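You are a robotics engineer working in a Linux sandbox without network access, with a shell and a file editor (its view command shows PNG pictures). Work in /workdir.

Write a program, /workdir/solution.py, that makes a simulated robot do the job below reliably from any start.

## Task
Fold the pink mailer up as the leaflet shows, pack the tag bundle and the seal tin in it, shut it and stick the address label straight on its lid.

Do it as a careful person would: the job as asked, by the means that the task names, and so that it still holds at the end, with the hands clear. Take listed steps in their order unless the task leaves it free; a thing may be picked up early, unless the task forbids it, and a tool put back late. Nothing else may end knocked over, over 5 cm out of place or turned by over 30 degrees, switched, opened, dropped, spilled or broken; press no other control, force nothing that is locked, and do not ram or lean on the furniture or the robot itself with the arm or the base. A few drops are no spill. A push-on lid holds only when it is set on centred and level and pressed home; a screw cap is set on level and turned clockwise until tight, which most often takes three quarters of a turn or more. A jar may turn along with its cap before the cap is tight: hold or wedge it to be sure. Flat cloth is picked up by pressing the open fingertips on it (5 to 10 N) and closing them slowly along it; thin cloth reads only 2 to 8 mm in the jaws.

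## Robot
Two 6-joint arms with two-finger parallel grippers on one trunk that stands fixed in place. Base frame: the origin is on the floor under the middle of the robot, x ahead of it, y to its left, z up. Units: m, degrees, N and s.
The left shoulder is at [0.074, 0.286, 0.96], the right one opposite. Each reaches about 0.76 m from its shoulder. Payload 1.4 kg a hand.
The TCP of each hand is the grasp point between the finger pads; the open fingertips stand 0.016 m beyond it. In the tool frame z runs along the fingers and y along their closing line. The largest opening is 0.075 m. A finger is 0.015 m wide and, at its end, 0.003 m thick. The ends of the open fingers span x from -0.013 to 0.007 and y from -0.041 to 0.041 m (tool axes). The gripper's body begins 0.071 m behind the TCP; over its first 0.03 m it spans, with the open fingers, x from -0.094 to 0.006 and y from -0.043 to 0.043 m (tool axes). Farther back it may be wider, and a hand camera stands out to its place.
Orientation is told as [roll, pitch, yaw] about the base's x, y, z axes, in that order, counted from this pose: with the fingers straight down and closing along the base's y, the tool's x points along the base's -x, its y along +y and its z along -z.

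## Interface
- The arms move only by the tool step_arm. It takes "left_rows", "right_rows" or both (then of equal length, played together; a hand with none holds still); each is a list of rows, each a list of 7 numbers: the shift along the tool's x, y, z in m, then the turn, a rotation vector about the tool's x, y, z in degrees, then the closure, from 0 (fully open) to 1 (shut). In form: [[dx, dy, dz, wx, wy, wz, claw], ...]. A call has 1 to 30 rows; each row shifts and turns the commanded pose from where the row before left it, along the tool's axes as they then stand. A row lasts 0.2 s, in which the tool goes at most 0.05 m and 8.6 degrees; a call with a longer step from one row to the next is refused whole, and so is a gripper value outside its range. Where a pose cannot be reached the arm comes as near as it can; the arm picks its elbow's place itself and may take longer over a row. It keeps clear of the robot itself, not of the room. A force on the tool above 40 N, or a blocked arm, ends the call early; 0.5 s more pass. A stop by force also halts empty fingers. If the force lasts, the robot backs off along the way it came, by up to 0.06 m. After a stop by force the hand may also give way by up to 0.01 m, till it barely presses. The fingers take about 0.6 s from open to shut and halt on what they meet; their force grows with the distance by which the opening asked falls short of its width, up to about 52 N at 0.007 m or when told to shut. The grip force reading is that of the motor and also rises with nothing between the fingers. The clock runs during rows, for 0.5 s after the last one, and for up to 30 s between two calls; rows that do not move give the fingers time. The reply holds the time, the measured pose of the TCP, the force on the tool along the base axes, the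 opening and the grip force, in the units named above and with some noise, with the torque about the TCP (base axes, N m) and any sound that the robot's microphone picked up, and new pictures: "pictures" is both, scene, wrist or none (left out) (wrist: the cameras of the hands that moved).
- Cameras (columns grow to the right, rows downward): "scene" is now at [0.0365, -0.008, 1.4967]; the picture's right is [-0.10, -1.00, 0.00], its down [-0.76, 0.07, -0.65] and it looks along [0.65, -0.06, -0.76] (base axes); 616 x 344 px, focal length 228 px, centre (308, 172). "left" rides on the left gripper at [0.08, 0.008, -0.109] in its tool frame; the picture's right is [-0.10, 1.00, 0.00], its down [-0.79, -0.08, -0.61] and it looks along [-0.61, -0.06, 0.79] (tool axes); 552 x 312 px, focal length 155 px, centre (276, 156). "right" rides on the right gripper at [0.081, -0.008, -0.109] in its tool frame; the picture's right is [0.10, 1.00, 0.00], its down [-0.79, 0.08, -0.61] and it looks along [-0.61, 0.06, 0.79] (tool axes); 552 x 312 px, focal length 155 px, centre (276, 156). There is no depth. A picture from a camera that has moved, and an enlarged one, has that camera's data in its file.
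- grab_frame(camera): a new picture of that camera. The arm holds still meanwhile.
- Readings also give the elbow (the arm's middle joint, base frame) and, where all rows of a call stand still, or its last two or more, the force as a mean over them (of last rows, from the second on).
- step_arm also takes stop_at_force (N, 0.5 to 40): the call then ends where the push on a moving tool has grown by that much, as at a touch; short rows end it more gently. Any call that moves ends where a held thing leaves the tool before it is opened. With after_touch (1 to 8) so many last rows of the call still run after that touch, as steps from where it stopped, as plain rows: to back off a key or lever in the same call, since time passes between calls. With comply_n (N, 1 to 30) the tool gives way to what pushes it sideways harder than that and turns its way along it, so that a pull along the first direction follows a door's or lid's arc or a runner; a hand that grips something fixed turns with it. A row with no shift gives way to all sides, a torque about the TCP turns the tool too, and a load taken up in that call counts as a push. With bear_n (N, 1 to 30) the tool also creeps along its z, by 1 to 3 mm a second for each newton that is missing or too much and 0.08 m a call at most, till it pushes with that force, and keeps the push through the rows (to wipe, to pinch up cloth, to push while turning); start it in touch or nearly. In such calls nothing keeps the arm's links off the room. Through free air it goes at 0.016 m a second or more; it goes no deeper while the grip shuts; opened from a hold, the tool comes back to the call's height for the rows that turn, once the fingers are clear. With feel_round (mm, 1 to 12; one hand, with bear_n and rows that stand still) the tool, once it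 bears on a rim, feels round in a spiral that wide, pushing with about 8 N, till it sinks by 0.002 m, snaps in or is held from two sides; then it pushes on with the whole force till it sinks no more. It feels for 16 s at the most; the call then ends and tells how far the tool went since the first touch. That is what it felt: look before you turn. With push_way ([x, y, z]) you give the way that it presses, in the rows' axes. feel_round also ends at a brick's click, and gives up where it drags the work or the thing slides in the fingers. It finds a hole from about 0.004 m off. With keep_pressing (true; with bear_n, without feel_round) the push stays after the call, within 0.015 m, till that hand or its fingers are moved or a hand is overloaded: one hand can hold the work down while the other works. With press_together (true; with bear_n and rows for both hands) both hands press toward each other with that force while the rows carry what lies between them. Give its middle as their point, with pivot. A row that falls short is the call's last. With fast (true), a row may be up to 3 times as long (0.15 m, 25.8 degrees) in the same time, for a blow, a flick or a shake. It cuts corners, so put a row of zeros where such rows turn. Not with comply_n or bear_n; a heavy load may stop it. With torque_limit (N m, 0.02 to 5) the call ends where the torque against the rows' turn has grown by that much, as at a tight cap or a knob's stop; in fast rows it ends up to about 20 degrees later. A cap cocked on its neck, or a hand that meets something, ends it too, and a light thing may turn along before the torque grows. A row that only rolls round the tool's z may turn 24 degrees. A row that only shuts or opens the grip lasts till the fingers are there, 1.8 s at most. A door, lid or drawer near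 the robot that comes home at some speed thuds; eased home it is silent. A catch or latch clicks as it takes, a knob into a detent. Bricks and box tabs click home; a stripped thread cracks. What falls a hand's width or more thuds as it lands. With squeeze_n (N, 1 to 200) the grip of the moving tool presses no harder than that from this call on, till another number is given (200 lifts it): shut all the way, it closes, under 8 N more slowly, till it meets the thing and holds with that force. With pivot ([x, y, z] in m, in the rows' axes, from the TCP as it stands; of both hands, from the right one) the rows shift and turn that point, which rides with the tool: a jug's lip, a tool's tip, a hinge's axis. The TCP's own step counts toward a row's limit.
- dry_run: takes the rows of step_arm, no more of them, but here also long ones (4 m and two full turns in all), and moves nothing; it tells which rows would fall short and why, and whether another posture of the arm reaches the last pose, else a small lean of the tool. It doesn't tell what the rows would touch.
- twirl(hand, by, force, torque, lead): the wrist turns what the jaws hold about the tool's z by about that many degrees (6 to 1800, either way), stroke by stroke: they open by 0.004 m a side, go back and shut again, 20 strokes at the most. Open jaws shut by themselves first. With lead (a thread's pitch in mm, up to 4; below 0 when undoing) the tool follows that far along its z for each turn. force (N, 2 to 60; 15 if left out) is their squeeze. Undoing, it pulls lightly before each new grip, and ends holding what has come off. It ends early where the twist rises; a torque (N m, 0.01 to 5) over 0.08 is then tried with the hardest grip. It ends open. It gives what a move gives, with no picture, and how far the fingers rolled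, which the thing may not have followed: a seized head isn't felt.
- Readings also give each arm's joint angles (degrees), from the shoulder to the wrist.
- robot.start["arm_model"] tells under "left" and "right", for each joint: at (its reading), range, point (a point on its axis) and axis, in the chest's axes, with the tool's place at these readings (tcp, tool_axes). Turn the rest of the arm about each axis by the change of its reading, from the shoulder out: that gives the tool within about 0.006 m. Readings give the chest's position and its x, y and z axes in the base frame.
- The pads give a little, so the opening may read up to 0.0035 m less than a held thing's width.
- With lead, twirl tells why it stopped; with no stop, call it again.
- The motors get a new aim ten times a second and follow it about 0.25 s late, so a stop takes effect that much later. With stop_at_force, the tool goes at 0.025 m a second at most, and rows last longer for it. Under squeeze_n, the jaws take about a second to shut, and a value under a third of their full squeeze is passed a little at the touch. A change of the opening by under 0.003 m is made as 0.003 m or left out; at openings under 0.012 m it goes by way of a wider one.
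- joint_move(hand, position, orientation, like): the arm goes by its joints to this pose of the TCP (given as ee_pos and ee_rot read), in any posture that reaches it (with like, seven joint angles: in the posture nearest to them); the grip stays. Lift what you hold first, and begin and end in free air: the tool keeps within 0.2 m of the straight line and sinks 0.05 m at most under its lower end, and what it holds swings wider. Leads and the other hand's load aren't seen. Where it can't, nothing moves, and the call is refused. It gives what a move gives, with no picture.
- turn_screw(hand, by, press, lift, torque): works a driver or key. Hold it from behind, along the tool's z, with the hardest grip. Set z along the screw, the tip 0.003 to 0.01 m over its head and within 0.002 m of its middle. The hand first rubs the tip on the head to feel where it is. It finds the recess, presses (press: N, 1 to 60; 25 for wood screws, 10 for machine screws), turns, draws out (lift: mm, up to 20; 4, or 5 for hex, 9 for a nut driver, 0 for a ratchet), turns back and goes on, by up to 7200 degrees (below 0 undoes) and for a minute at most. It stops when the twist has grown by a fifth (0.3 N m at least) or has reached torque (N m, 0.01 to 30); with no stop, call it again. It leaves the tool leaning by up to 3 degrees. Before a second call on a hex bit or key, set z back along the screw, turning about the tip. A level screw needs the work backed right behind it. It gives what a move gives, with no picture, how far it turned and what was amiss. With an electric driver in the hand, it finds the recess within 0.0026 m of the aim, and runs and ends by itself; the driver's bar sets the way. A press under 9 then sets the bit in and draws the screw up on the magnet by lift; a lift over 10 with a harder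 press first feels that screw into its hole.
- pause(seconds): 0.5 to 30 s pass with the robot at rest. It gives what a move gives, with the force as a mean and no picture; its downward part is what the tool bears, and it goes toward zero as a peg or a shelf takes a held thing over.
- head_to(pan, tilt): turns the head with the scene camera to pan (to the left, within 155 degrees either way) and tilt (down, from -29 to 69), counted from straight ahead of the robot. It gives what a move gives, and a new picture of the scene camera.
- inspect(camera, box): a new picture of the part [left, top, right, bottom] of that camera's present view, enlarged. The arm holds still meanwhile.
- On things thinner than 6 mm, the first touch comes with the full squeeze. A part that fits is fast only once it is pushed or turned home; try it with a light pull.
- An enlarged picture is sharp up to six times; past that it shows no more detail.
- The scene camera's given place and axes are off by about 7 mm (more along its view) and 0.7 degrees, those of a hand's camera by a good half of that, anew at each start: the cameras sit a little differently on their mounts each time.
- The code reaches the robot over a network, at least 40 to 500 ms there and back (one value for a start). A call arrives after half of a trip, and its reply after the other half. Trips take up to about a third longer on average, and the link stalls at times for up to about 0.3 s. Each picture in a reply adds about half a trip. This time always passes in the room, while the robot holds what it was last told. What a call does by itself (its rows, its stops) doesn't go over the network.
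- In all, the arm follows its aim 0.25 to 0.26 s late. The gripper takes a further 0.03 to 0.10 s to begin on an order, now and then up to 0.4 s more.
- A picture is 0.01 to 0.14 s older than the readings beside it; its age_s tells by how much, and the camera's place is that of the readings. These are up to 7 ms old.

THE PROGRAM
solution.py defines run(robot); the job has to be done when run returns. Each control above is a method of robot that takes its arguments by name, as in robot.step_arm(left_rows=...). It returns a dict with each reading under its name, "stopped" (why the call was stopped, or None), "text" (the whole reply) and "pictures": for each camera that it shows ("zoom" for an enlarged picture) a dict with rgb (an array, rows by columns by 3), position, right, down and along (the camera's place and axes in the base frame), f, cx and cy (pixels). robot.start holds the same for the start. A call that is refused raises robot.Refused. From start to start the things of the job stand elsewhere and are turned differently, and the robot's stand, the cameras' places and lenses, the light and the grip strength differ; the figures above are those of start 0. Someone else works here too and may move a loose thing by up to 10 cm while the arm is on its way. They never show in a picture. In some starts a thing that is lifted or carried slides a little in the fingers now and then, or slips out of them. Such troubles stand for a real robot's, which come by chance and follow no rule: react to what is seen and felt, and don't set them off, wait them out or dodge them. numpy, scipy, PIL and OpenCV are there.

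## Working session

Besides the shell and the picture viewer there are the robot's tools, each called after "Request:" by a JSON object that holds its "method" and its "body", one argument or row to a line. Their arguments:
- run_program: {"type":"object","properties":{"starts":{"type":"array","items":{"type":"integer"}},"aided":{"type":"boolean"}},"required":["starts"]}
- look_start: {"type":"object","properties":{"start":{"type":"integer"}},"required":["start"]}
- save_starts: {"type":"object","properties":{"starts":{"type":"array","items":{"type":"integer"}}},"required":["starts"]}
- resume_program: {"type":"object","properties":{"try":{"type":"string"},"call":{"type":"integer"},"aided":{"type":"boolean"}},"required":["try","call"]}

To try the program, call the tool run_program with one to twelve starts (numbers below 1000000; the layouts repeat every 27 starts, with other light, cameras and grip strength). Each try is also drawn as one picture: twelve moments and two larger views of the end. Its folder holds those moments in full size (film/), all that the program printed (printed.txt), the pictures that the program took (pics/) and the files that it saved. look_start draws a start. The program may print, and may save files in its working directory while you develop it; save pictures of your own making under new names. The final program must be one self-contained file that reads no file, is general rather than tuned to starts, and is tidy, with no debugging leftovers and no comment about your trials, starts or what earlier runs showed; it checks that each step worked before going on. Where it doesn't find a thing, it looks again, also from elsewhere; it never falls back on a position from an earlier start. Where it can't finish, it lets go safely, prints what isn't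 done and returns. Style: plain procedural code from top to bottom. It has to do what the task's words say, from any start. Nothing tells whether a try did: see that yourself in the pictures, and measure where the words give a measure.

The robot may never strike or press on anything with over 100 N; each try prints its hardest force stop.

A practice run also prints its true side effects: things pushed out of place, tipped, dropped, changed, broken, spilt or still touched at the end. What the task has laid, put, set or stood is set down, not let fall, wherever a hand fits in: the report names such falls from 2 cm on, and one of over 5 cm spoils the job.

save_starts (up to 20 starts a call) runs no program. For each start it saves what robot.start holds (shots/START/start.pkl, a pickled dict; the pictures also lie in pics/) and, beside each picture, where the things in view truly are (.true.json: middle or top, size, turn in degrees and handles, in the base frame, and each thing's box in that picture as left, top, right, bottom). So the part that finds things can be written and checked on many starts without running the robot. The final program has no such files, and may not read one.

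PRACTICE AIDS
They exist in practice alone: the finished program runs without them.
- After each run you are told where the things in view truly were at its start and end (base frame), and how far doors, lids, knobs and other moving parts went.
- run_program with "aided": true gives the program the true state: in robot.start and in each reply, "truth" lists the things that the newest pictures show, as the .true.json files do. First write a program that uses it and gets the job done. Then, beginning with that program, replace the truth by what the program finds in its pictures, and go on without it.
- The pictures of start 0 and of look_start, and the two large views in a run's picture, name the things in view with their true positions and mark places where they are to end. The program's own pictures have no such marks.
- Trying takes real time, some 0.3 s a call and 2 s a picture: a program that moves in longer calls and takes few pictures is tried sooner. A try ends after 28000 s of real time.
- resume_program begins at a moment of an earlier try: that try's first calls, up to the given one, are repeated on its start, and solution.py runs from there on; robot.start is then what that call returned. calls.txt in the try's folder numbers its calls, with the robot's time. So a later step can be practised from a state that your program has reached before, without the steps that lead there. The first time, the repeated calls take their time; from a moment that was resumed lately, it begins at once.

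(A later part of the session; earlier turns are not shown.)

View /tmp/m.png

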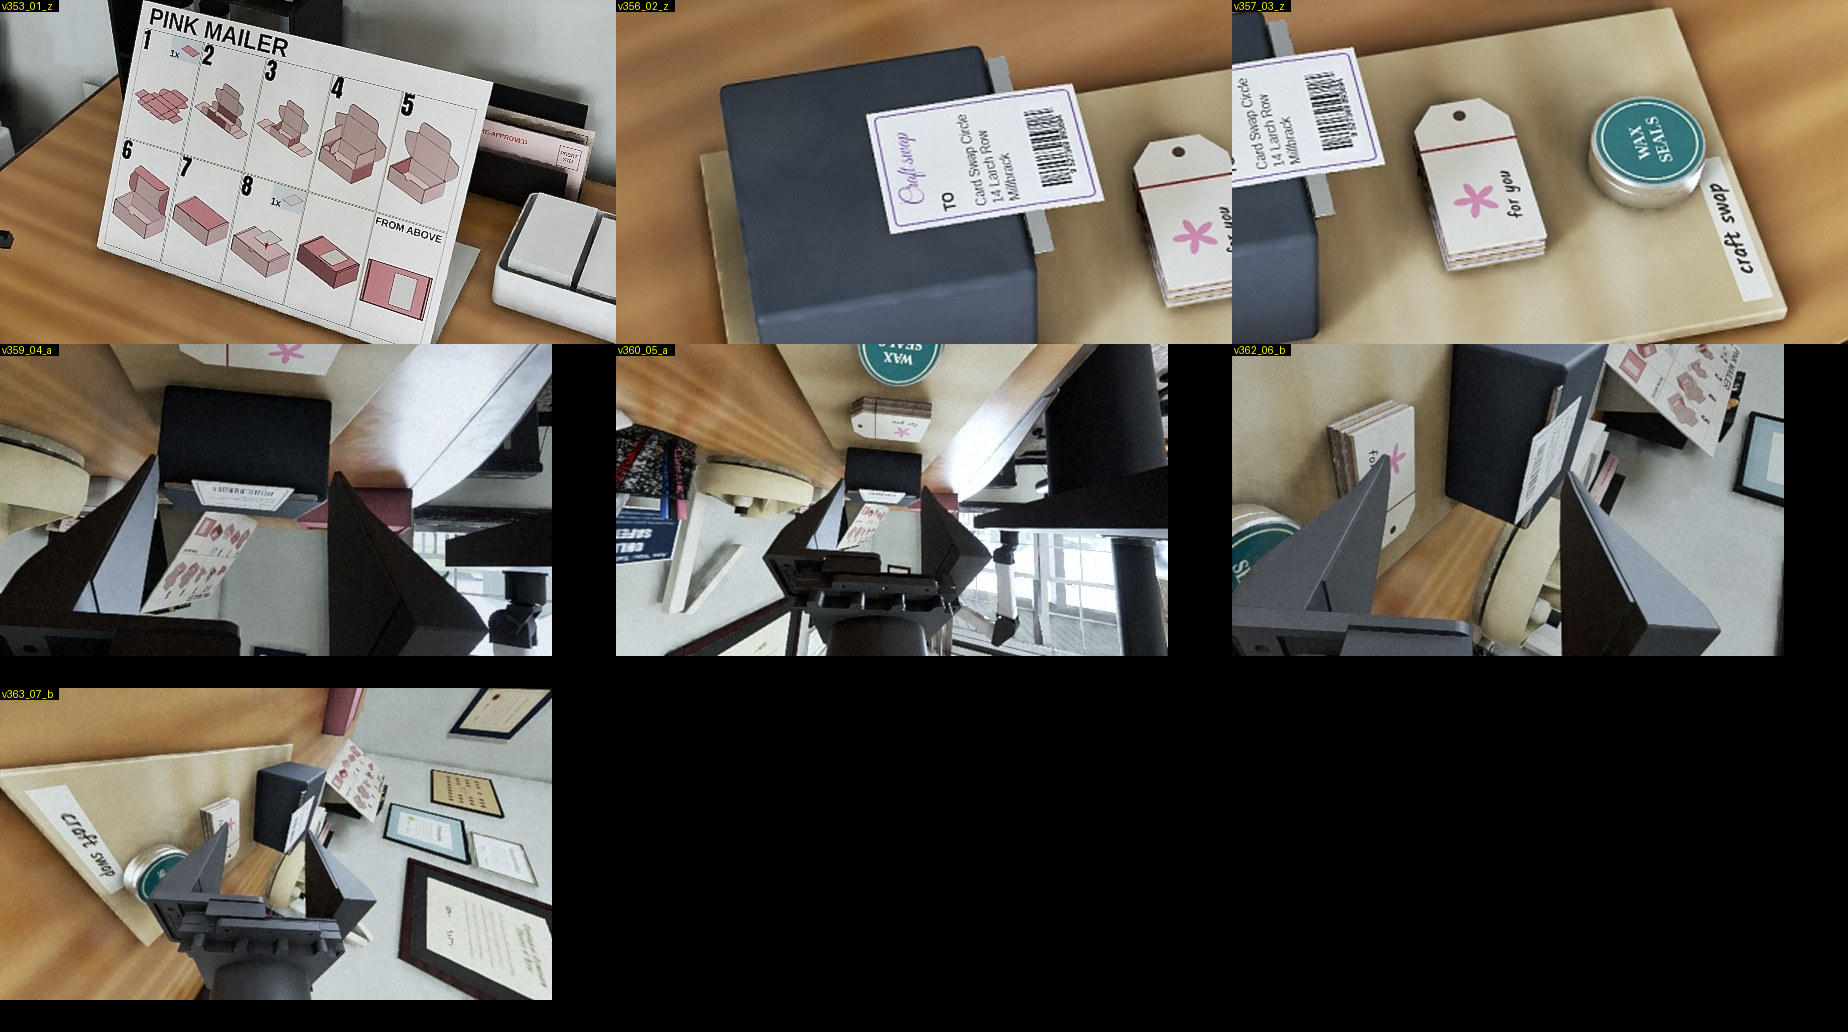

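```bash
cd /workdir; ls; ls dev; wc -l dev/*.py; cat dev/core.py
```

```text
dev
pics
runs
shots
solution.py
start0
acts.py
acts_old.py
acts_old2.py
build.py
cal1.py
cal2.py
cal3.py
core.py
devtools.py
e1.py
e10.py
e11.py
e12.py
e13.py
e14.py
e15.py
e16.py
e17.py
e18.py
e19.py
e2.py
e20.py
e21.py
e22.py
e23.py
e24.py
e25.py
e26.py
e27.py
e28.py
e29.py
e3.py
e30.py
e31.py
e32.py
e33.py
e34.py
e35.py
e36.py
e37.py
e38.py
e39.py
e4.py
e40.py
e41.py
e42.py
e43.py
e44.py
e45.py
e5.py
e6.py
e7.py
e8.py
e9.py
ears.py
lib0.py
lid.py
mont.py
off.py
plan.py
plan_old.py
sides.py
topdown.py
v.sh
vis.py
vis0.py
x0.py
   193 dev/acts.py
   143 dev/acts_old.py
   148 dev/acts_old2.py
     9 dev/build.py
    14 dev/cal1.py
    27 dev/cal2.py
    18 dev/cal3.py
   130 dev/core.py
    34 dev/devtools.py
    21 dev/e1.py
    11 dev/e10.py
    27 dev/e11.py
    25 dev/e12.py
    20 dev/e13.py
    22 dev/e14.py
    17 dev/e15.py
     8 dev/e16.py
    14 dev/e17.py
    22 dev/e18.py
    27 dev/e19.py
    27 dev/e2.py
    28 dev/e20.py
    23 dev/e21.py
    18 dev/e22.py
    18 dev/e23.py
    22 dev/e24.py
    22 dev/e25.py
    38 dev/e26.py
    27 dev/e27.py
    26 dev/e28.py
    13 dev/e29.py
    15 dev/e3.py
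    20 dev/e30.py
    32 dev/e31.py
    11 dev/e32.py
    13 dev/e33.py
    13 dev/e34.py
    13 dev/e35.py
     7 dev/e36.py
     8 dev/e37.py
    23 dev/e38.py
     8 dev/e39.py
    17 dev/e4.py
     6 dev/e40.py
    14 dev/e41.py
    14 dev/e42.py
    15 dev/e43.py
     8 dev/e44.py
    13 dev/e45.py
    22 dev/e5.py
    18 dev/e6.py
    17 dev/e7.py
    19 dev/e8.py
    26 dev/e9.py
    15 dev/ears.py
    88 dev/lib0.py
    21 dev/lid.py
    15 dev/mont.py
     7 dev/off.py
    71 dev/plan.py
    64 dev/plan_old.py
    35 dev/sides.py
    14 dev/topdown.py
   108 dev/vis.py
   112 dev/vis0.py
    49 dev/x0.py
  2143 total
import re, numpy as np, cv2
from scipy.ndimage import map_coordinates
from scipy.spatial.transform import Rotation as Rot
HANDS=('left','right')
SIDE={'left':1,'right':-1}
DOWN=np.diag([-1.,1,-1])
AHEAD=np.array([[0.,0,1],[0,1,0],[-1,0,0]])
TIP=np.array([0,0,0.016])
LOW=np.array([-140,-85,-86,-87,-87,-117.]); HIGH=np.array([140,115,83,87,87,117.])
BAND=np.array([0.22,0.6,0.42,0.28,0.42,0.42])
STIFF=np.radians([80,80,80,10,10,10.])
X,Y,Z=np.eye(3)
S={}
def turn(axis,deg):
    a=np.radians(deg); x,y,z=axis; K=np.array([[0,-z,y],[z,0,-x],[-y,x,0.]])
    return np.eye(3)+np.sin(a)*K+(1-np.cos(a))*K@K
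def rv(v): return Rot.from_rotvec(np.radians(v)).as_matrix()
def rvec(R): return Rot.from_matrix(R).as_rotvec(degrees=True)
def unit(v): return np.asarray(v,float)/np.linalg.norm(v)
def chain(hand,q):
    a,f,ph=np.radians(np.cumsum(q[1:4])); H=turn(Z,q[0]); o=np.array([0.06,0.3*SIDE[hand],0.96])
    elbow=np.array([0.02+0.264*np.sin(a),0,0.264*np.cos(a)])
    wrist=elbow+[0.245*np.cos(f)+0.06*np.sin(f),0,0.06*np.cos(f)-0.245*np.sin(f)]
    centre=wrist+[0.074*np.cos(ph),0,-0.074*np.sin(ph)]
    R=H@turn(Y,np.degrees(ph))@turn(Z,q[4])@turn(X,q[5])@AHEAD
    return o+H@elbow,o+H@wrist,o+H@centre,R
def tool(hand,q):
    *_,centre,R=chain(hand,q)
    return centre+R@[0.0441,0,0.1663],R
def joints(hand,p,R):
    d=p-R@[0.0441,0,0.1663]-[0.06,0.3*SIDE[hand],0.96]
    head=np.arctan2(d[...,1],d[...,0]); c,s=np.cos(head)[...,None],np.sin(head)[...,None]
    out,across=c*R[...,0,:]+s*R[...,1,:],c*R[...,1,:]-s*R[...,0,:]
    ph=(np.arctan2(-R[...,2,2],out[...,2])+1.6)%(2*np.pi)-1.6
    yaw=np.arcsin(np.clip(across[...,2],-1,1)); roll=np.arctan2(across[...,0],across[...,1])
    r=np.hypot(d[...,0],d[...,1])-0.02-0.074*np.cos(ph); z=d[...,2]+0.074*np.sin(ph); fore=np.hypot(0.245,0.06)
    c=(r*r+z*z-0.264**2-fore**2)/(2*0.264*fore); bend=np.arccos(np.clip(c,-1,1))
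    a=np.arctan2(r,z)-np.arctan2(fore*np.sin(bend),0.264+fore*np.cos(bend)); b=bend-np.arctan2(0.245,0.06)
    return np.degrees(np.stack([head,a,b,ph-a-b,yaw,roll],-1)),c
def reachable(hand,p,R):
    q,c=joints(hand,p-R@TIP,R)
    return np.minimum(np.minimum(q-LOW,HIGH-q).min(-1),(0.96-c)*100)
def reading(r,hand):
    return np.array(r[hand+'_ee_pos']),Rot.from_euler('xyz',r[hand+'_ee_rot'],degrees=True).as_matrix()@DOWN
def sag(hand,q):
    elbow,wrist,centre,R=chain(hand,q); out=turn(Z,q[0])[:,0]; body=centre+0.065*R[:,2]
    def load(at,*masses): return 9.81*sum(m*(c-at)@out for m,c in masses)
    return load(elbow,(1.0,(elbow+wrist)/2),(0.8,centre),(0.7,body)),load(wrist,(0.8,centre),(0.7,body)),-6.9*(body-centre)@np.cross(Z,R[:,2]*0+turn(Z,q[0])@turn(Y,q[1:4].sum())@Z)
CAL0=np.r_[np.zeros(12),0.15,0.4,0.,-0.2]
CAL_SD=np.r_[0.8,1.5,1.5,2,2,2.5,[0.003]*3,[0.35]*3,0.15,0.3,0.4,0.06]
def bent(hand,q,cal,way):
    t=sag(hand,q)
    return q+cal[:6]+[cal[15]*way[0],0,cal[12]*t[0],cal[13]*t[1],cal[14]*t[2],0]
def begin(robot):
    S.update(robot=robot,r=robot.start)
    for h in HANDS:
        p,R=reading(robot.start,h); q=joints(h,p,R)[0]
        S[h]=dict(cmd=(p,R),claw=0.,q=q,way=np.zeros(6),bias=np.zeros(6),cal=CAL0.copy(),fix=np.zeros(3),load=np.zeros(3),goal=(p+R@TIP,R))
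def read_q(hand): return joints(hand,*reading(S['r'],hand))[0]
def where(hand):
    A=S[hand]; p,R=tool(hand,bent(hand,read_q(hand),A['cal'],A['way']))
    return p+R@TIP+A['fix'],R
def wanted(hand,p,R):
    A=S[hand]; qt,c=joints(hand,p-R@TIP-A['fix'],R); q=qt
    for _ in range(2): q=q+qt-bent(hand,q,A['cal'],A['way'])
    return q
def rows_to(hand,q,claw):
    A=S[hand]
    if A['load'].any():
        J=jacobian(hand,q)[:3]; give=A['load']@J/STIFF; q=q+give*min(1,0.045/np.linalg.norm(J@np.radians(give)))
    A['way']=np.clip(A['way']+(q-A['q'])/0.25,-1,1); A['q']=q; A['claw']=claw
    return [(*tool(hand,np.clip(q+A['bias']+BAND*A['way'],LOW-0.8,HIGH+0.8)),claw)]
def between(a,b,share): return a[0]+share*(b[0]-a[0]),a[1]@rv(share*rvec(a[1].T@b[1]))
def play(aims,hold=0,**options):
    total=max(len(a) for a in aims.values())+hold; done=0
    while done<total:
        rows={h:[] for h in aims}; owner=[]
        for k in range(done,total):
            goal={h:a[min(k,len(a)-1)] for h,a in aims.items()}
            n=1+int(max(max(np.linalg.norm(g[0]-S[h]['cmd'][0])/0.049,np.linalg.norm(rvec(S[h]['cmd'][1].T@g[1]))/8.5) for h,g in goal.items()))
            if len(owner)+n>30: break
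            for h,g in goal.items():
                poses=[between(S[h]['cmd'],g,a) for a in np.linspace(0,1,n+1)]; S[h]['cmd']=g[:2]
                rows[h]+=[[*map(float,(b[0]-a[0])@a[1]),*map(float,rvec(a[1].T@b[1])),float(g[2])] for a,b in zip(poses,poses[1:])]
            owner+=[k]*n
        r=S['r']=S['robot'].step_arm(**{h+'_rows':rows[h] for h in rows},**options); done=owner[-1]+1
        if r['stopped'] or 'out of reach' in r['text']:
            log('  STOP',r['stopped'],[l for l in r['text'].split('\n') if 'reach' in l])
            for h in HANDS: aims.setdefault(h,[(*S[h]['cmd'],S[h]['claw'])]); S[h]['cmd']=reading(r,h)
            if 'left the tool' not in str(r['stopped']): raise RuntimeError('stop')
            done=owner[min(int(re.search(r'row (\d+)',r['stopped'])[1]),len(owner))-1]
    return r
def move(step=0.025,swing=6,hold=0,by_joints=False,opt={},**ways):
    ways={h:w if isinstance(w,list) else [w] for h,w in ways.items()}; rows={h:[] for h in ways}
    for k in range(max(len(w) for w in ways.values())):
        legs={}; loads={}
        for h,w in ways.items():
            if k<len(w):
                p0,R0=S[h]['goal']; p,R,claw,*load=w[k]; loads[h]=(S[h]['load'],np.array(load[0] if load else np.zeros(3),float))
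                legs[h]=(p0,R0,p0 if p is None else np.array(p,float),R0 if R is None else R,S[h]['claw'] if claw is None else claw)
        n=int(np.ceil(max(max(np.linalg.norm(p-p0)/step,np.linalg.norm(rvec(R0.T@R))/swing,1) for p0,R0,p,R,_ in legs.values())))
        for h,(p0,R0,p,R,claw) in legs.items():
            if reachable(h,p,R)<0: log('  !! unreachable',h,p,joints(h,p-R@TIP,R))
            if headroom(h,p,R,claw)<0.004: log('  !! headroom',h,headroom(h,p,R,claw))
            w=rvec(R0.T@R); q0=S[h]['q']; q1=wanted(h,p,R)
            m=max(n,int(np.abs(q1-q0).max()/swing)) if by_joints else n
            for a in np.arange(1,m+1)/m:
                S[h]['load']=(1-a)*loads[h][0]+a*loads[h][1]
                rows[h]+=rows_to(h,q0+a*(q1-q0) if by_joints else wanted(h,p0+a*(p-p0),R0@rv(a*w)),claw)
            S[h]['goal']=(p,R)
    return play(rows,hold,**opt)
def settle(*hands,tol=0.001,tries=3):
    for _ in range(tries):
        rows={}
        for h in hands:
            A=S[h]
            if np.linalg.norm(where(h)[0]-A['goal'][0])>tol:
                q=wanted(h,*A['goal']); e=q-read_q(h); old=A['way'].copy()
                A['q']=q-np.where(abs(e)>0.12,e,0)*2
                A['bias']=A['bias']+np.where((abs(e)>0.12)&(e*old<0),0.6*e,e)
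                rows[h]=rows_to(h,q,A['claw'])
        if not rows: break
        play(rows)
def aimed(z,x):
    z=unit(z); y=unit(np.cross(z,x)); return np.array([np.cross(y,z),y,z]).T
def jacobian(hand,q):
    p,R=tool(hand,q); J=[]
    for k in range(6):
        p1,R1=tool(hand,q+0.01*np.eye(6)[k]); J.append(np.r_[p1+R1@TIP-p-R@TIP,np.radians(rvec(R1@R.T))]/np.radians(0.01))
    return np.array(J).T
```

```bash
cd /workdir; cat dev/vis.py dev/devtools.py dev/build.py dev/v.sh dev/off.py dev/x0.py
```

```text
TABLE=0.750; CARD=0.0015
def mirrored(half): return half+[(-x,y) for x,y in half[::-1]]
PANELS={}
def add_panel(name,parent,at,axis,poly,free):
    PANELS[name]=dict(parent=parent,at=np.array([*at,0])/1000.,axis=np.array([*axis,0.]),poly=np.c_[np.array(poly,float),np.zeros(len(poly))]/1000.,free=free)
add_panel('base',None,(0,0),(1,0),[(85.8,-56),(85.8,56),(-85.8,56),(-85.8,-56)],[])
add_panel('front','base',(0,-56),(-1,0),mirrored([(83.5,-56),(83.5,-113.3),(11.2,-113.3),(8.6,-107.2),(4.2,-103.9)]),range(1,8))
add_panel('back','base',(0,56),(1,0),mirrored([(83.5,56),(83.5,113.8)]),[])
add_panel('lid','back',(0,113.8),(1,0),mirrored([(78,113.8),(78,223.4)]),[])
add_panel('tuck','lid',(0,223.4),(1,0),mirrored([(73.3,223.4),(73.3,255),(71.6,263),(66.8,270.6),(60,275.5),(51.5,277.3)]),range(0,11))
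for s,k in ((1,'R'),(-1,'L')):
    def sided(poly,t=1): return [(s*x,t*y) for x,y in poly]
    ear=[(83.5,58.5),(135.3,58.5),(135.3,96.3),(110.5,110.7),(83.5,112.2)]
    add_panel('fear'+k,'front',(s*83.5,0),(0,-s),sided(ear,-1),range(4))
    add_panel('bear'+k,'back',(s*83.5,0),(0,-s),sided(ear),range(4))
    add_panel('outer'+k,'base',(s*85.8,0),(0,-s),sided([(85.8,-56.8),(143.8,-56.8),(143.8,56.8),(85.8,56.8)]),[0,2])
    add_panel('top'+k,'outer'+k,(s*143.8,0),(0,-s),sided([(143.8,-54),(148.6,-53.5),(148.6,53.5),(143.8,54)]),[0,2])
    add_panel('inner'+k,'top'+k,(s*148.6,0),(0,-s),sided([(148.6,-53.5),(205.3,-50.7),(205.3,50.7),(148.6,53.5)]),range(3))
    add_panel('wing'+k,'lid',(s*78,0),(0,-s),sided([(78,115),(93,121.3),(102.5,128.5),(113,140.5),(127.4,163),(127.4,202),(78,219.8)]),range(6))
NAMES=list(PANELS)
def frames(box):
    F={}
    for n,P in PANELS.items():
        if P['parent'] is None: F[n]=(box['R'],box['p']); continue
        R,t=F[P['parent']]; H=turn(P['axis'],box.get(n,0))
        F[n]=(R@H,t+R@(P['at']-H@P['at']))
    return F
def flat_box(x,y,yaw): return dict(p=np.array([x,y,TABLE+CARD/2]),R=turn((0,0,1),yaw))
def camera(pic):
    return dict(p=np.array(pic['position'],float),R=Rot.from_matrix(np.array([pic['right'],pic['down'],pic['along']]).T).as_matrix(),f=pic['f'],c=np.array([pic['cx'],pic['cy']])-0.5,rgb=pic['rgb'])
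def project(cam,X):
    d=(X-cam['p'])@cam['R']
    return cam['c']+cam['f']*d[...,:2]/np.maximum(d[...,2:],1e-3)
def ground(cam,uv,z):
    d=np.concatenate([(np.asarray(uv,float)-cam['c'])/cam['f'],np.ones(np.shape(uv)[:-1]+(1,))],-1)@cam['R'].T
    return cam['p']+d*((z-cam['p'][2])/d[...,2:])
def classes(rgb):
    a=cv2.GaussianBlur(rgb.astype('f4'),(0,0),0.7); r,g,b=a[...,0],a[...,1],a[...,2]
    rg=(r-g)/(r+g+20); bg=(b-g)/(b+g+20)
    lit=np.clip((r-45)/20,0,1)
    pink=np.clip((rg-0.04)/0.05,0,1)*np.clip((bg+0.16)/0.14,0,1)*lit
    wood=np.clip((rg-0.04)/0.05,0,1)*np.clip((-0.02-bg)/0.14,0,1)*lit
    return pink,wood
def edge_samples(step):
    S=[]
    for k,(n,P) in enumerate(PANELS.items()):
        poly=P['poly']; area=np.cross(poly,np.roll(poly,-1,0))[:,2].sum()
        for i in range(len(poly)):
            a,b=poly[i],poly[(i+1)%len(poly)]; L=np.linalg.norm(b-a); m=int(round(L/step)); t=(b-a)/L
            out=np.sign(area)*np.array([t[1],-t[0],0])
            S+=[(k,*(a+(b-a)*(j+0.5)/m),*t,*out) for j in range(m)]
    S=np.array(S); return S[:,0].astype(int),S[:,1:4],S[:,4:7],S[:,7:10]
SAMPLES=edge_samples(0.005)
def placed(box):
    F=frames(box); k,X,T,O=SAMPLES
    R=np.array([F[n][0] for n in NAMES])[k]; t=np.array([F[n][1] for n in NAMES])[k]
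    return np.einsum('nij,nj->ni',R,X)+t,R
def silhouette(box,cam,shape):
    m=np.zeros(shape[:2],'u1')
    for n,(R,t) in frames(box).items():
        X=PANELS[n]['poly']@R.T+t
        if ((X-cam['p'])@cam['R'][:,2]).min()>0.01: cv2.fillPoly(m,[np.round(project(cam,X)*16).astype('i4')],1,shift=4)
    return m
def sample(img,uv): return map_coordinates(img,[uv[...,1],uv[...,0]],order=1,cval=0.0)
def match_outline(box,cam,reach):
    if 'pink' not in cam: cam['pink'],cam['wood']=classes(cam['rgb'])
    X,R=placed(box); k,_,T,O=SAMPLES; N=R[:,:,2]
    lift=N*np.sign(np.sum(N*(cam['p']-X),1))[:,None]*CARD/2; X=X+lift
    uv=project(cam,X); t=project(cam,X+1e-3*np.einsum('nij,nj->ni',R,T))-uv; o=project(cam,X+1e-3*np.einsum('nij,nj->ni',R,O))-uv
    n=np.c_[t[:,1],-t[:,0]]; n/=np.linalg.norm(n,axis=1,keepdims=True)+1e-9; n*=np.sign(np.sum(n*o,1))[:,None]
    H,W=cam['pink'].shape; sil=silhouette(box,cam,(H,W)).astype('f4')
    depth=(X-cam['p'])@cam['R'][:,2]
    ok=(depth>0.03)&(uv[:,0]>3)&(uv[:,0]<W-4)&(uv[:,1]>3)&(uv[:,1]<H-4)&(sample(sil,uv+2.5*n)<0.1)&(sample(sil,uv+5*n)<0.1)&(sample(sil,uv-2.5*n)>0.9)
    i=np.flatnonzero(ok); s=np.arange(-reach-4,reach+4.1,0.5)
    P=uv[i,None]+s[None,:,None]*n[i,None]; pk=sample(cam['pink'],P); wd=sample(cam['wood'],P)
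    cp=np.cumsum(pk,1); cw=np.cumsum(wd,1); j=np.arange(8,len(s)-8)
    score=(cp[:,j]-cp[:,j-7])/7*(cw[:,j+7]-cw[:,j])/7
    b=np.argmax(score*(1-0.3*(s[j]/reach)**2),1); q=score[np.arange(len(i)),b]; b=j[b]
    win=b[:,None]+np.arange(-5,6); rows=np.arange(len(i))[:,None]
    frac=pk[rows,win]/(pk[rows,win]+wd[rows,win]+1e-3)
    off=s[b]-2.75+0.5*frac.sum(1)
    good=q>0.4; i=i[good]
    return dict(i=i,uv=uv[i]+off[good,None]*n[i],n=n[i],lift=lift[i],tried=int(ok.sum()))
def fit(make,x,sigma,reaches,prior=None):
    x=np.array(x,float); sigma=np.array(sigma,float); x0=x.copy() if prior is None else prior
    for reach in reaches:
        box,cams=make(x); M=[match_outline(box,c,reach) for c in cams]
        def resid(x):
            box,cams=make(x); X=placed(box)[0]
            return np.concatenate([np.sum((project(c,X[m['i']]+m['lift'])-m['uv'])*m['n'],1) for c,m in zip(cams,M)])
        r=resid(x); J=np.array([(resid(x+np.eye(len(x))[k]*sigma[k]*0.01)-r)/0.01 for k in range(len(x))]).T
        d=np.zeros(len(x))
        for scale in (max(reach/2,1),max(reach/4,0.8),max(reach/8,0.6)):
            w=1/(1+((r+J@d)/scale)**2)**2/ max(scale,1.5)**2
            A=J.T@(J*w[:,None])+np.eye(len(x)); d=-np.linalg.solve(A,J.T@(w*r)+(x-x0)/sigma)
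        x=x+d*sigma
    e=r+J@d
    return x,dict(n=int((abs(e)<1.2).sum()),tried=sum(m['tried'] for m in M),rms=float(np.median(abs(e))) if len(e) else 9,sd=np.sqrt(np.diag(np.linalg.inv(A)))*sigma,M=M)
def moved(cam,x,about):
    Q=rv(x[3:6]); return dict(cam,R=Q@cam['R'],p=about+Q@(cam['p']-about)+x[:3])
def draw(box,cam,M=None,k=2):
    im=cv2.resize(np.ascontiguousarray(cam['rgb']),None,fx=k,fy=k,interpolation=cv2.INTER_CUBIC)
    for n,(R,t) in frames(box).items():
        X=PANELS[n]['poly']@R.T+t
        if ((X-cam['p'])@cam['R'][:,2]).min()>0.01: cv2.polylines(im,[np.round(((project(cam,X)+0.5)*k-0.5)*16).astype('i4')],True,(0,255,0),1,cv2.LINE_AA,4)
    if M:
        for u in M['uv']: cv2.circle(im,tuple(np.round((u+0.5)*k-0.5).astype(int)),1,(0,0,255),-1)
    return im
import pickle,base64,copy,time,os
from PIL import Image
np.set_printoptions(precision=4,suppress=True,linewidth=170)
DEV=dict(n=0,states={},pic=0)
def log(*a):
    with open('log.txt','a') as f: print('[%d]'%DEV['n'],*a,file=f)
class Counted:
    def __init__(s,robot): s._r=robot; s.start=robot.start; s.Refused=robot.Refused
    def __getattr__(s,name):
        def call(**kw):
            r=getattr(s._r,name)(**kw); DEV['n']+=1
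            if isinstance(r,dict):
                if 'truth' in r and r.get('pictures'): DEV['truth']=r['truth']
                if r.get('sound') or r.get('heard') or any(w in r['text'] for w in ('click','thud','crack','sound','heard')): log('  SOUND',[l for l in r['text'].split('\n') if any(w in l for w in ('click','thud','crack','sound','heard'))])
            return r
        return call
def mark(tag):
    st={k:v for k,v in S.items() if k not in('robot','r')}; st['r']={k:v for k,v in S['r'].items() if k not in ('pictures','truth')}
    with open('mark_%s.pkl'%tag,'wb') as f: pickle.dump((DEV['n'],st),f)
    log('MARK',tag,DEV['n'])
def restore(robot,blob):
    n,st=pickle.loads(base64.b64decode(blob)); S.update(st); S['robot']=robot; DEV['n']=n
def show(h,tag=''):
    p,R=where(h); g=S[h]['goal']; r=S['r']; b=S.get('box',dict(R=np.eye(3),p=np.zeros(3)))
    log(tag,h,'tip',((p-b['p'])@b['R']*1000).round(1),'err',((p-g[0])@b['R']*1000).round(1),'F',(np.array(r[h+'_ft_force'])@b['R']).round(1),'gap',r[h+'_finger_gap'],'q',read_q(h).round())
TN={'front':'front wall','back':'back wall','lid':'lid','tuck':'tuck flap'}
for k,w in (('L','left'),('R','right')): TN.update({'fear'+k:w+' front ear','bear'+k:w+' back ear','outer'+k:w+' outer wall','top'+k:w+' wall top','inner'+k:w+' inner wall','wing'+k:w+' lid wing'})
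def truth(tag=''):
    T={t['name'].replace('pink mailer ',''):t for t in DEV.get('truth',[])}; s=''
    if 'pink mailer' in T: m=T['pink mailer']; s+='%s %d t%s | '%(' '.join('%d'%round(1000*v) for v in m['centre']),m['yaw'],m['tilt'])
    log('   T',tag,s+' '.join('%s %.0f'%(k,T[n]['now']) for k,n in TN.items() if n in T and abs(T[n]['now'])>0.5))
    DEV['T']=T; return T
def save(im,tag):
    DEV['pic']+=1; Image.fromarray(np.ascontiguousarray(im)).save('v%03d_%02d_%s.jpg'%(DEV['n'],DEV['pic'],tag),quality=88)
import sys,base64,pickle
parts=['dev/core.py','dev/vis.py','dev/devtools.py','dev/plan.py']
src=''.join(open(p).read()+'\n' for p in parts)
for a in sys.argv[1:]:
    if a.endswith('.pkl'):
        b=open(a,'rb').read(); src+='BLOB=%r\n'%base64.b64encode(b); print('resume at call',pickle.loads(b)[0])
for a in sys.argv[1:]:
    if a.endswith('.py'): src+=open(a).read()+'\n'
open('solution.py','w').write(src); compile(src,'solution.py','exec')
#!/bin/bash
# usage: v.sh [cols scale pattern]
d=${D:-$(ls -dt /workdir/runs/*/ | head -1)}; echo $d; [ -z "$Q" ] && cat $d/log.txt | cut -c1-${C:-230}; tail -5 $d/printed.txt
rm -f /tmp/m.png; python3 /workdir/dev/mont.py ${1:-3} ${2:-0.8} $(ls $d/v*${3}*.jpg)
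import sys,time
for p in ('core','vis','devtools','plan','x0')+tuple(sys.argv[1:]): exec(open('/workdir/dev/%s.py'%p).read())
log=print
def why(hand,way,things=None):
    print('  reach',[int(reachable(hand,*p[:2])) for p in way]); print('  head',[int(1000*headroom(hand,*p[:3])) for p in way])
    if things is not None: print('  gap',[int(1000*gap(hand,*p[:3],things[k] if isinstance(things,list) else things)) for k,p in enumerate(way)])
    k=np.argmin([reachable(hand,*p[:2]) for p in way]); print('  worst q',k,joints(hand,way[k][0]-way[k][1]@TIP,way[k][1]))
CALS={'left':[-0.0683, 0.5226, -1.417, 0.4635, 0.0662, 2.3595, 0.0003, 0.0004, -0.0006, 0.2715, 0.5747, 0.0307, 0.1602, 0.5395, 0.8909, -0.2518],
'right':[1.1784, -0.6413, 0.0474, -2.4869, -2.6436, 2.2348, -0.0029, -0.0006, -0.0078, 0.0862, 0.1709, 0.0624, 0.3335, -0.0056, 0.6651, -0.1357]}
def B(x,y,z): b=S['box']; return b['p']+b['R']@np.array([x,y,z])/1000-[0,0,CARD/2]
def BR(z,x): return S['box']['R']@aimed(z,x)
def lean(t,az): t,az=np.radians([t,az]); return np.array([np.sin(t)*np.cos(az),np.sin(t)*np.sin(az),-np.cos(t)])
def dirn(az): return np.array([np.cos(np.radians(az)),np.sin(np.radians(az)),0])
def zoom_at(X,w,tag,cam='scene'):
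    c=S['scene']; u,v=project(c,X); h=w*344/616
    r=S['robot'].inspect(camera=cam,box=[int(u-w),int(v-h),int(u+w),int(v+h)]); save(r['pictures']['zoom']['rgb'],tag); truth(tag)
def peek(h,tag,w=110):
    u,v=290,150; hh=w*312/552
    r=S['robot'].inspect(camera=h,box=[int(max(0,u-w)),int(max(0,v-hh)),int(min(552,u+w)),int(min(312,v+hh))]); save(r['pictures']['zoom']['rgb'],tag); truth(tag)
def setup(robot):
    begin(robot)
    for h in HANDS: S[h]['cal']=np.array(CALS[h]); S[h]['goal']=where(h)
    S['box']=flat_box(0.428,0.124,-103)
    r=robot.head_to(pan=12,tilt=58); S['scene']=camera(r['pictures']['scene'])
def retruth(h='left'):
    m=[t for t in DEV['truth'] if t['name']=='pink mailer'][0]; S['box'].update(flat_box(*m['centre'][:2],m['yaw']))
def PP(name,pt,**ang):
    R,t=frames(dict(S['box'],**ang))[name]; return R@(np.array(pt,float)/1000)+t
def tipoff(R,n,claw):
    V=np.array([[x,y,0] for x in (-0.005,0.006) for y in ((-0.003,0.003) if claw==1 else (0,))])@R.T
    return V[np.argmax(V@n)]@n*n
def press(h,p,R,F=6,claw=1):
    move(**{h:[(p+[0,0,0.012],R,claw)]}); settle(h,tries=1); move(**{h:[(p,R,claw),(p,R,claw,[0,0,-F/2]),(p,R,claw,[0,0,-F])]},step=0.006)
def up(h,z=0.1,claw=None):
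    p=S[h]['goal'][0]; move(**{h:[(p,None,claw),(p*[1,1,0]+[0,0,TABLE+z],None,claw)]})
def over(h,p,R,claw,z=0.12):
    move(**{h:[(p*[1,1,0]+[0,0,TABLE+z],R,claw)]},by_joints=True)
def lowest(R): return min((R@[x,0,0])[2] for x in (-0.005,0.006))
def BV(*v): return S['box']['R']@np.array(v,float)
LOOKS=[]
def look(tag='',w=100,z=70):
    c=S['scene']; u,v=project(c,B(0,10,z)); h=w*344/616
    r=S['robot'].inspect(camera='scene',box=[int(u-w),int(v-h),int(u+w),int(v+h)]); pic=r['pictures']['zoom']; save(pic['rgb'],tag); T=truth(tag); b=S['box']
    if 'pink mailer' in T:
        m=T['pink mailer']; b.update(flat_box(*m['centre'][:2],m['yaw']))
        if m['centre'][2]>0.754: b.update(p=np.array(m['centre']),R=b['R']@turn(X,-m['tilt']))
    for k,n in TN.items():
        if n in T: b[k]=T[n]['now']
    pickle.dump(dict(pic=pic,box=dict(b),truth=DEV['truth'],r={k:v for k,v in r.items() if k not in('pictures','truth')}),open('look%03d_%s.pkl'%(DEV['n'],tag),'wb'))
    return T
def room0():
    from scipy.ndimage import distance_transform_edt
    m=np.ones((200,280),'u1'); px=lambda P:np.array([((y+0.7)/0.005,x/0.005) for x,y in P],'i4')
    cv2.fillPoly(m,[px([(0.71,0.25),(0.6,0.62),(1,0.7),(1,-0.7),(0.8,-0.7),(0.78,0.2)])],0); cv2.fillPoly(m,[px([(0.418,-0.127),(0.58,-0.18),(0.48,-0.483),(0.32,-0.43)])],0)
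    S['free']=distance_transform_edt(m)*0.005; S['edge']=np.array([1,0,0,0.26])
    S['room']=np.r_[thick(np.array([(0.476+x,-0.223+y,0.8) for x in (-0.035,0.035) for y in (-0.035,0.035)]),0.045),thick(np.array([(0.73+0.3*(0.25-y)+0.3*(z-0.75),y,z) for y in np.arange(0.25,0.6,0.04) for z in (0.77,0.82,0.87,0.92,0.97)]),0.02)]
```

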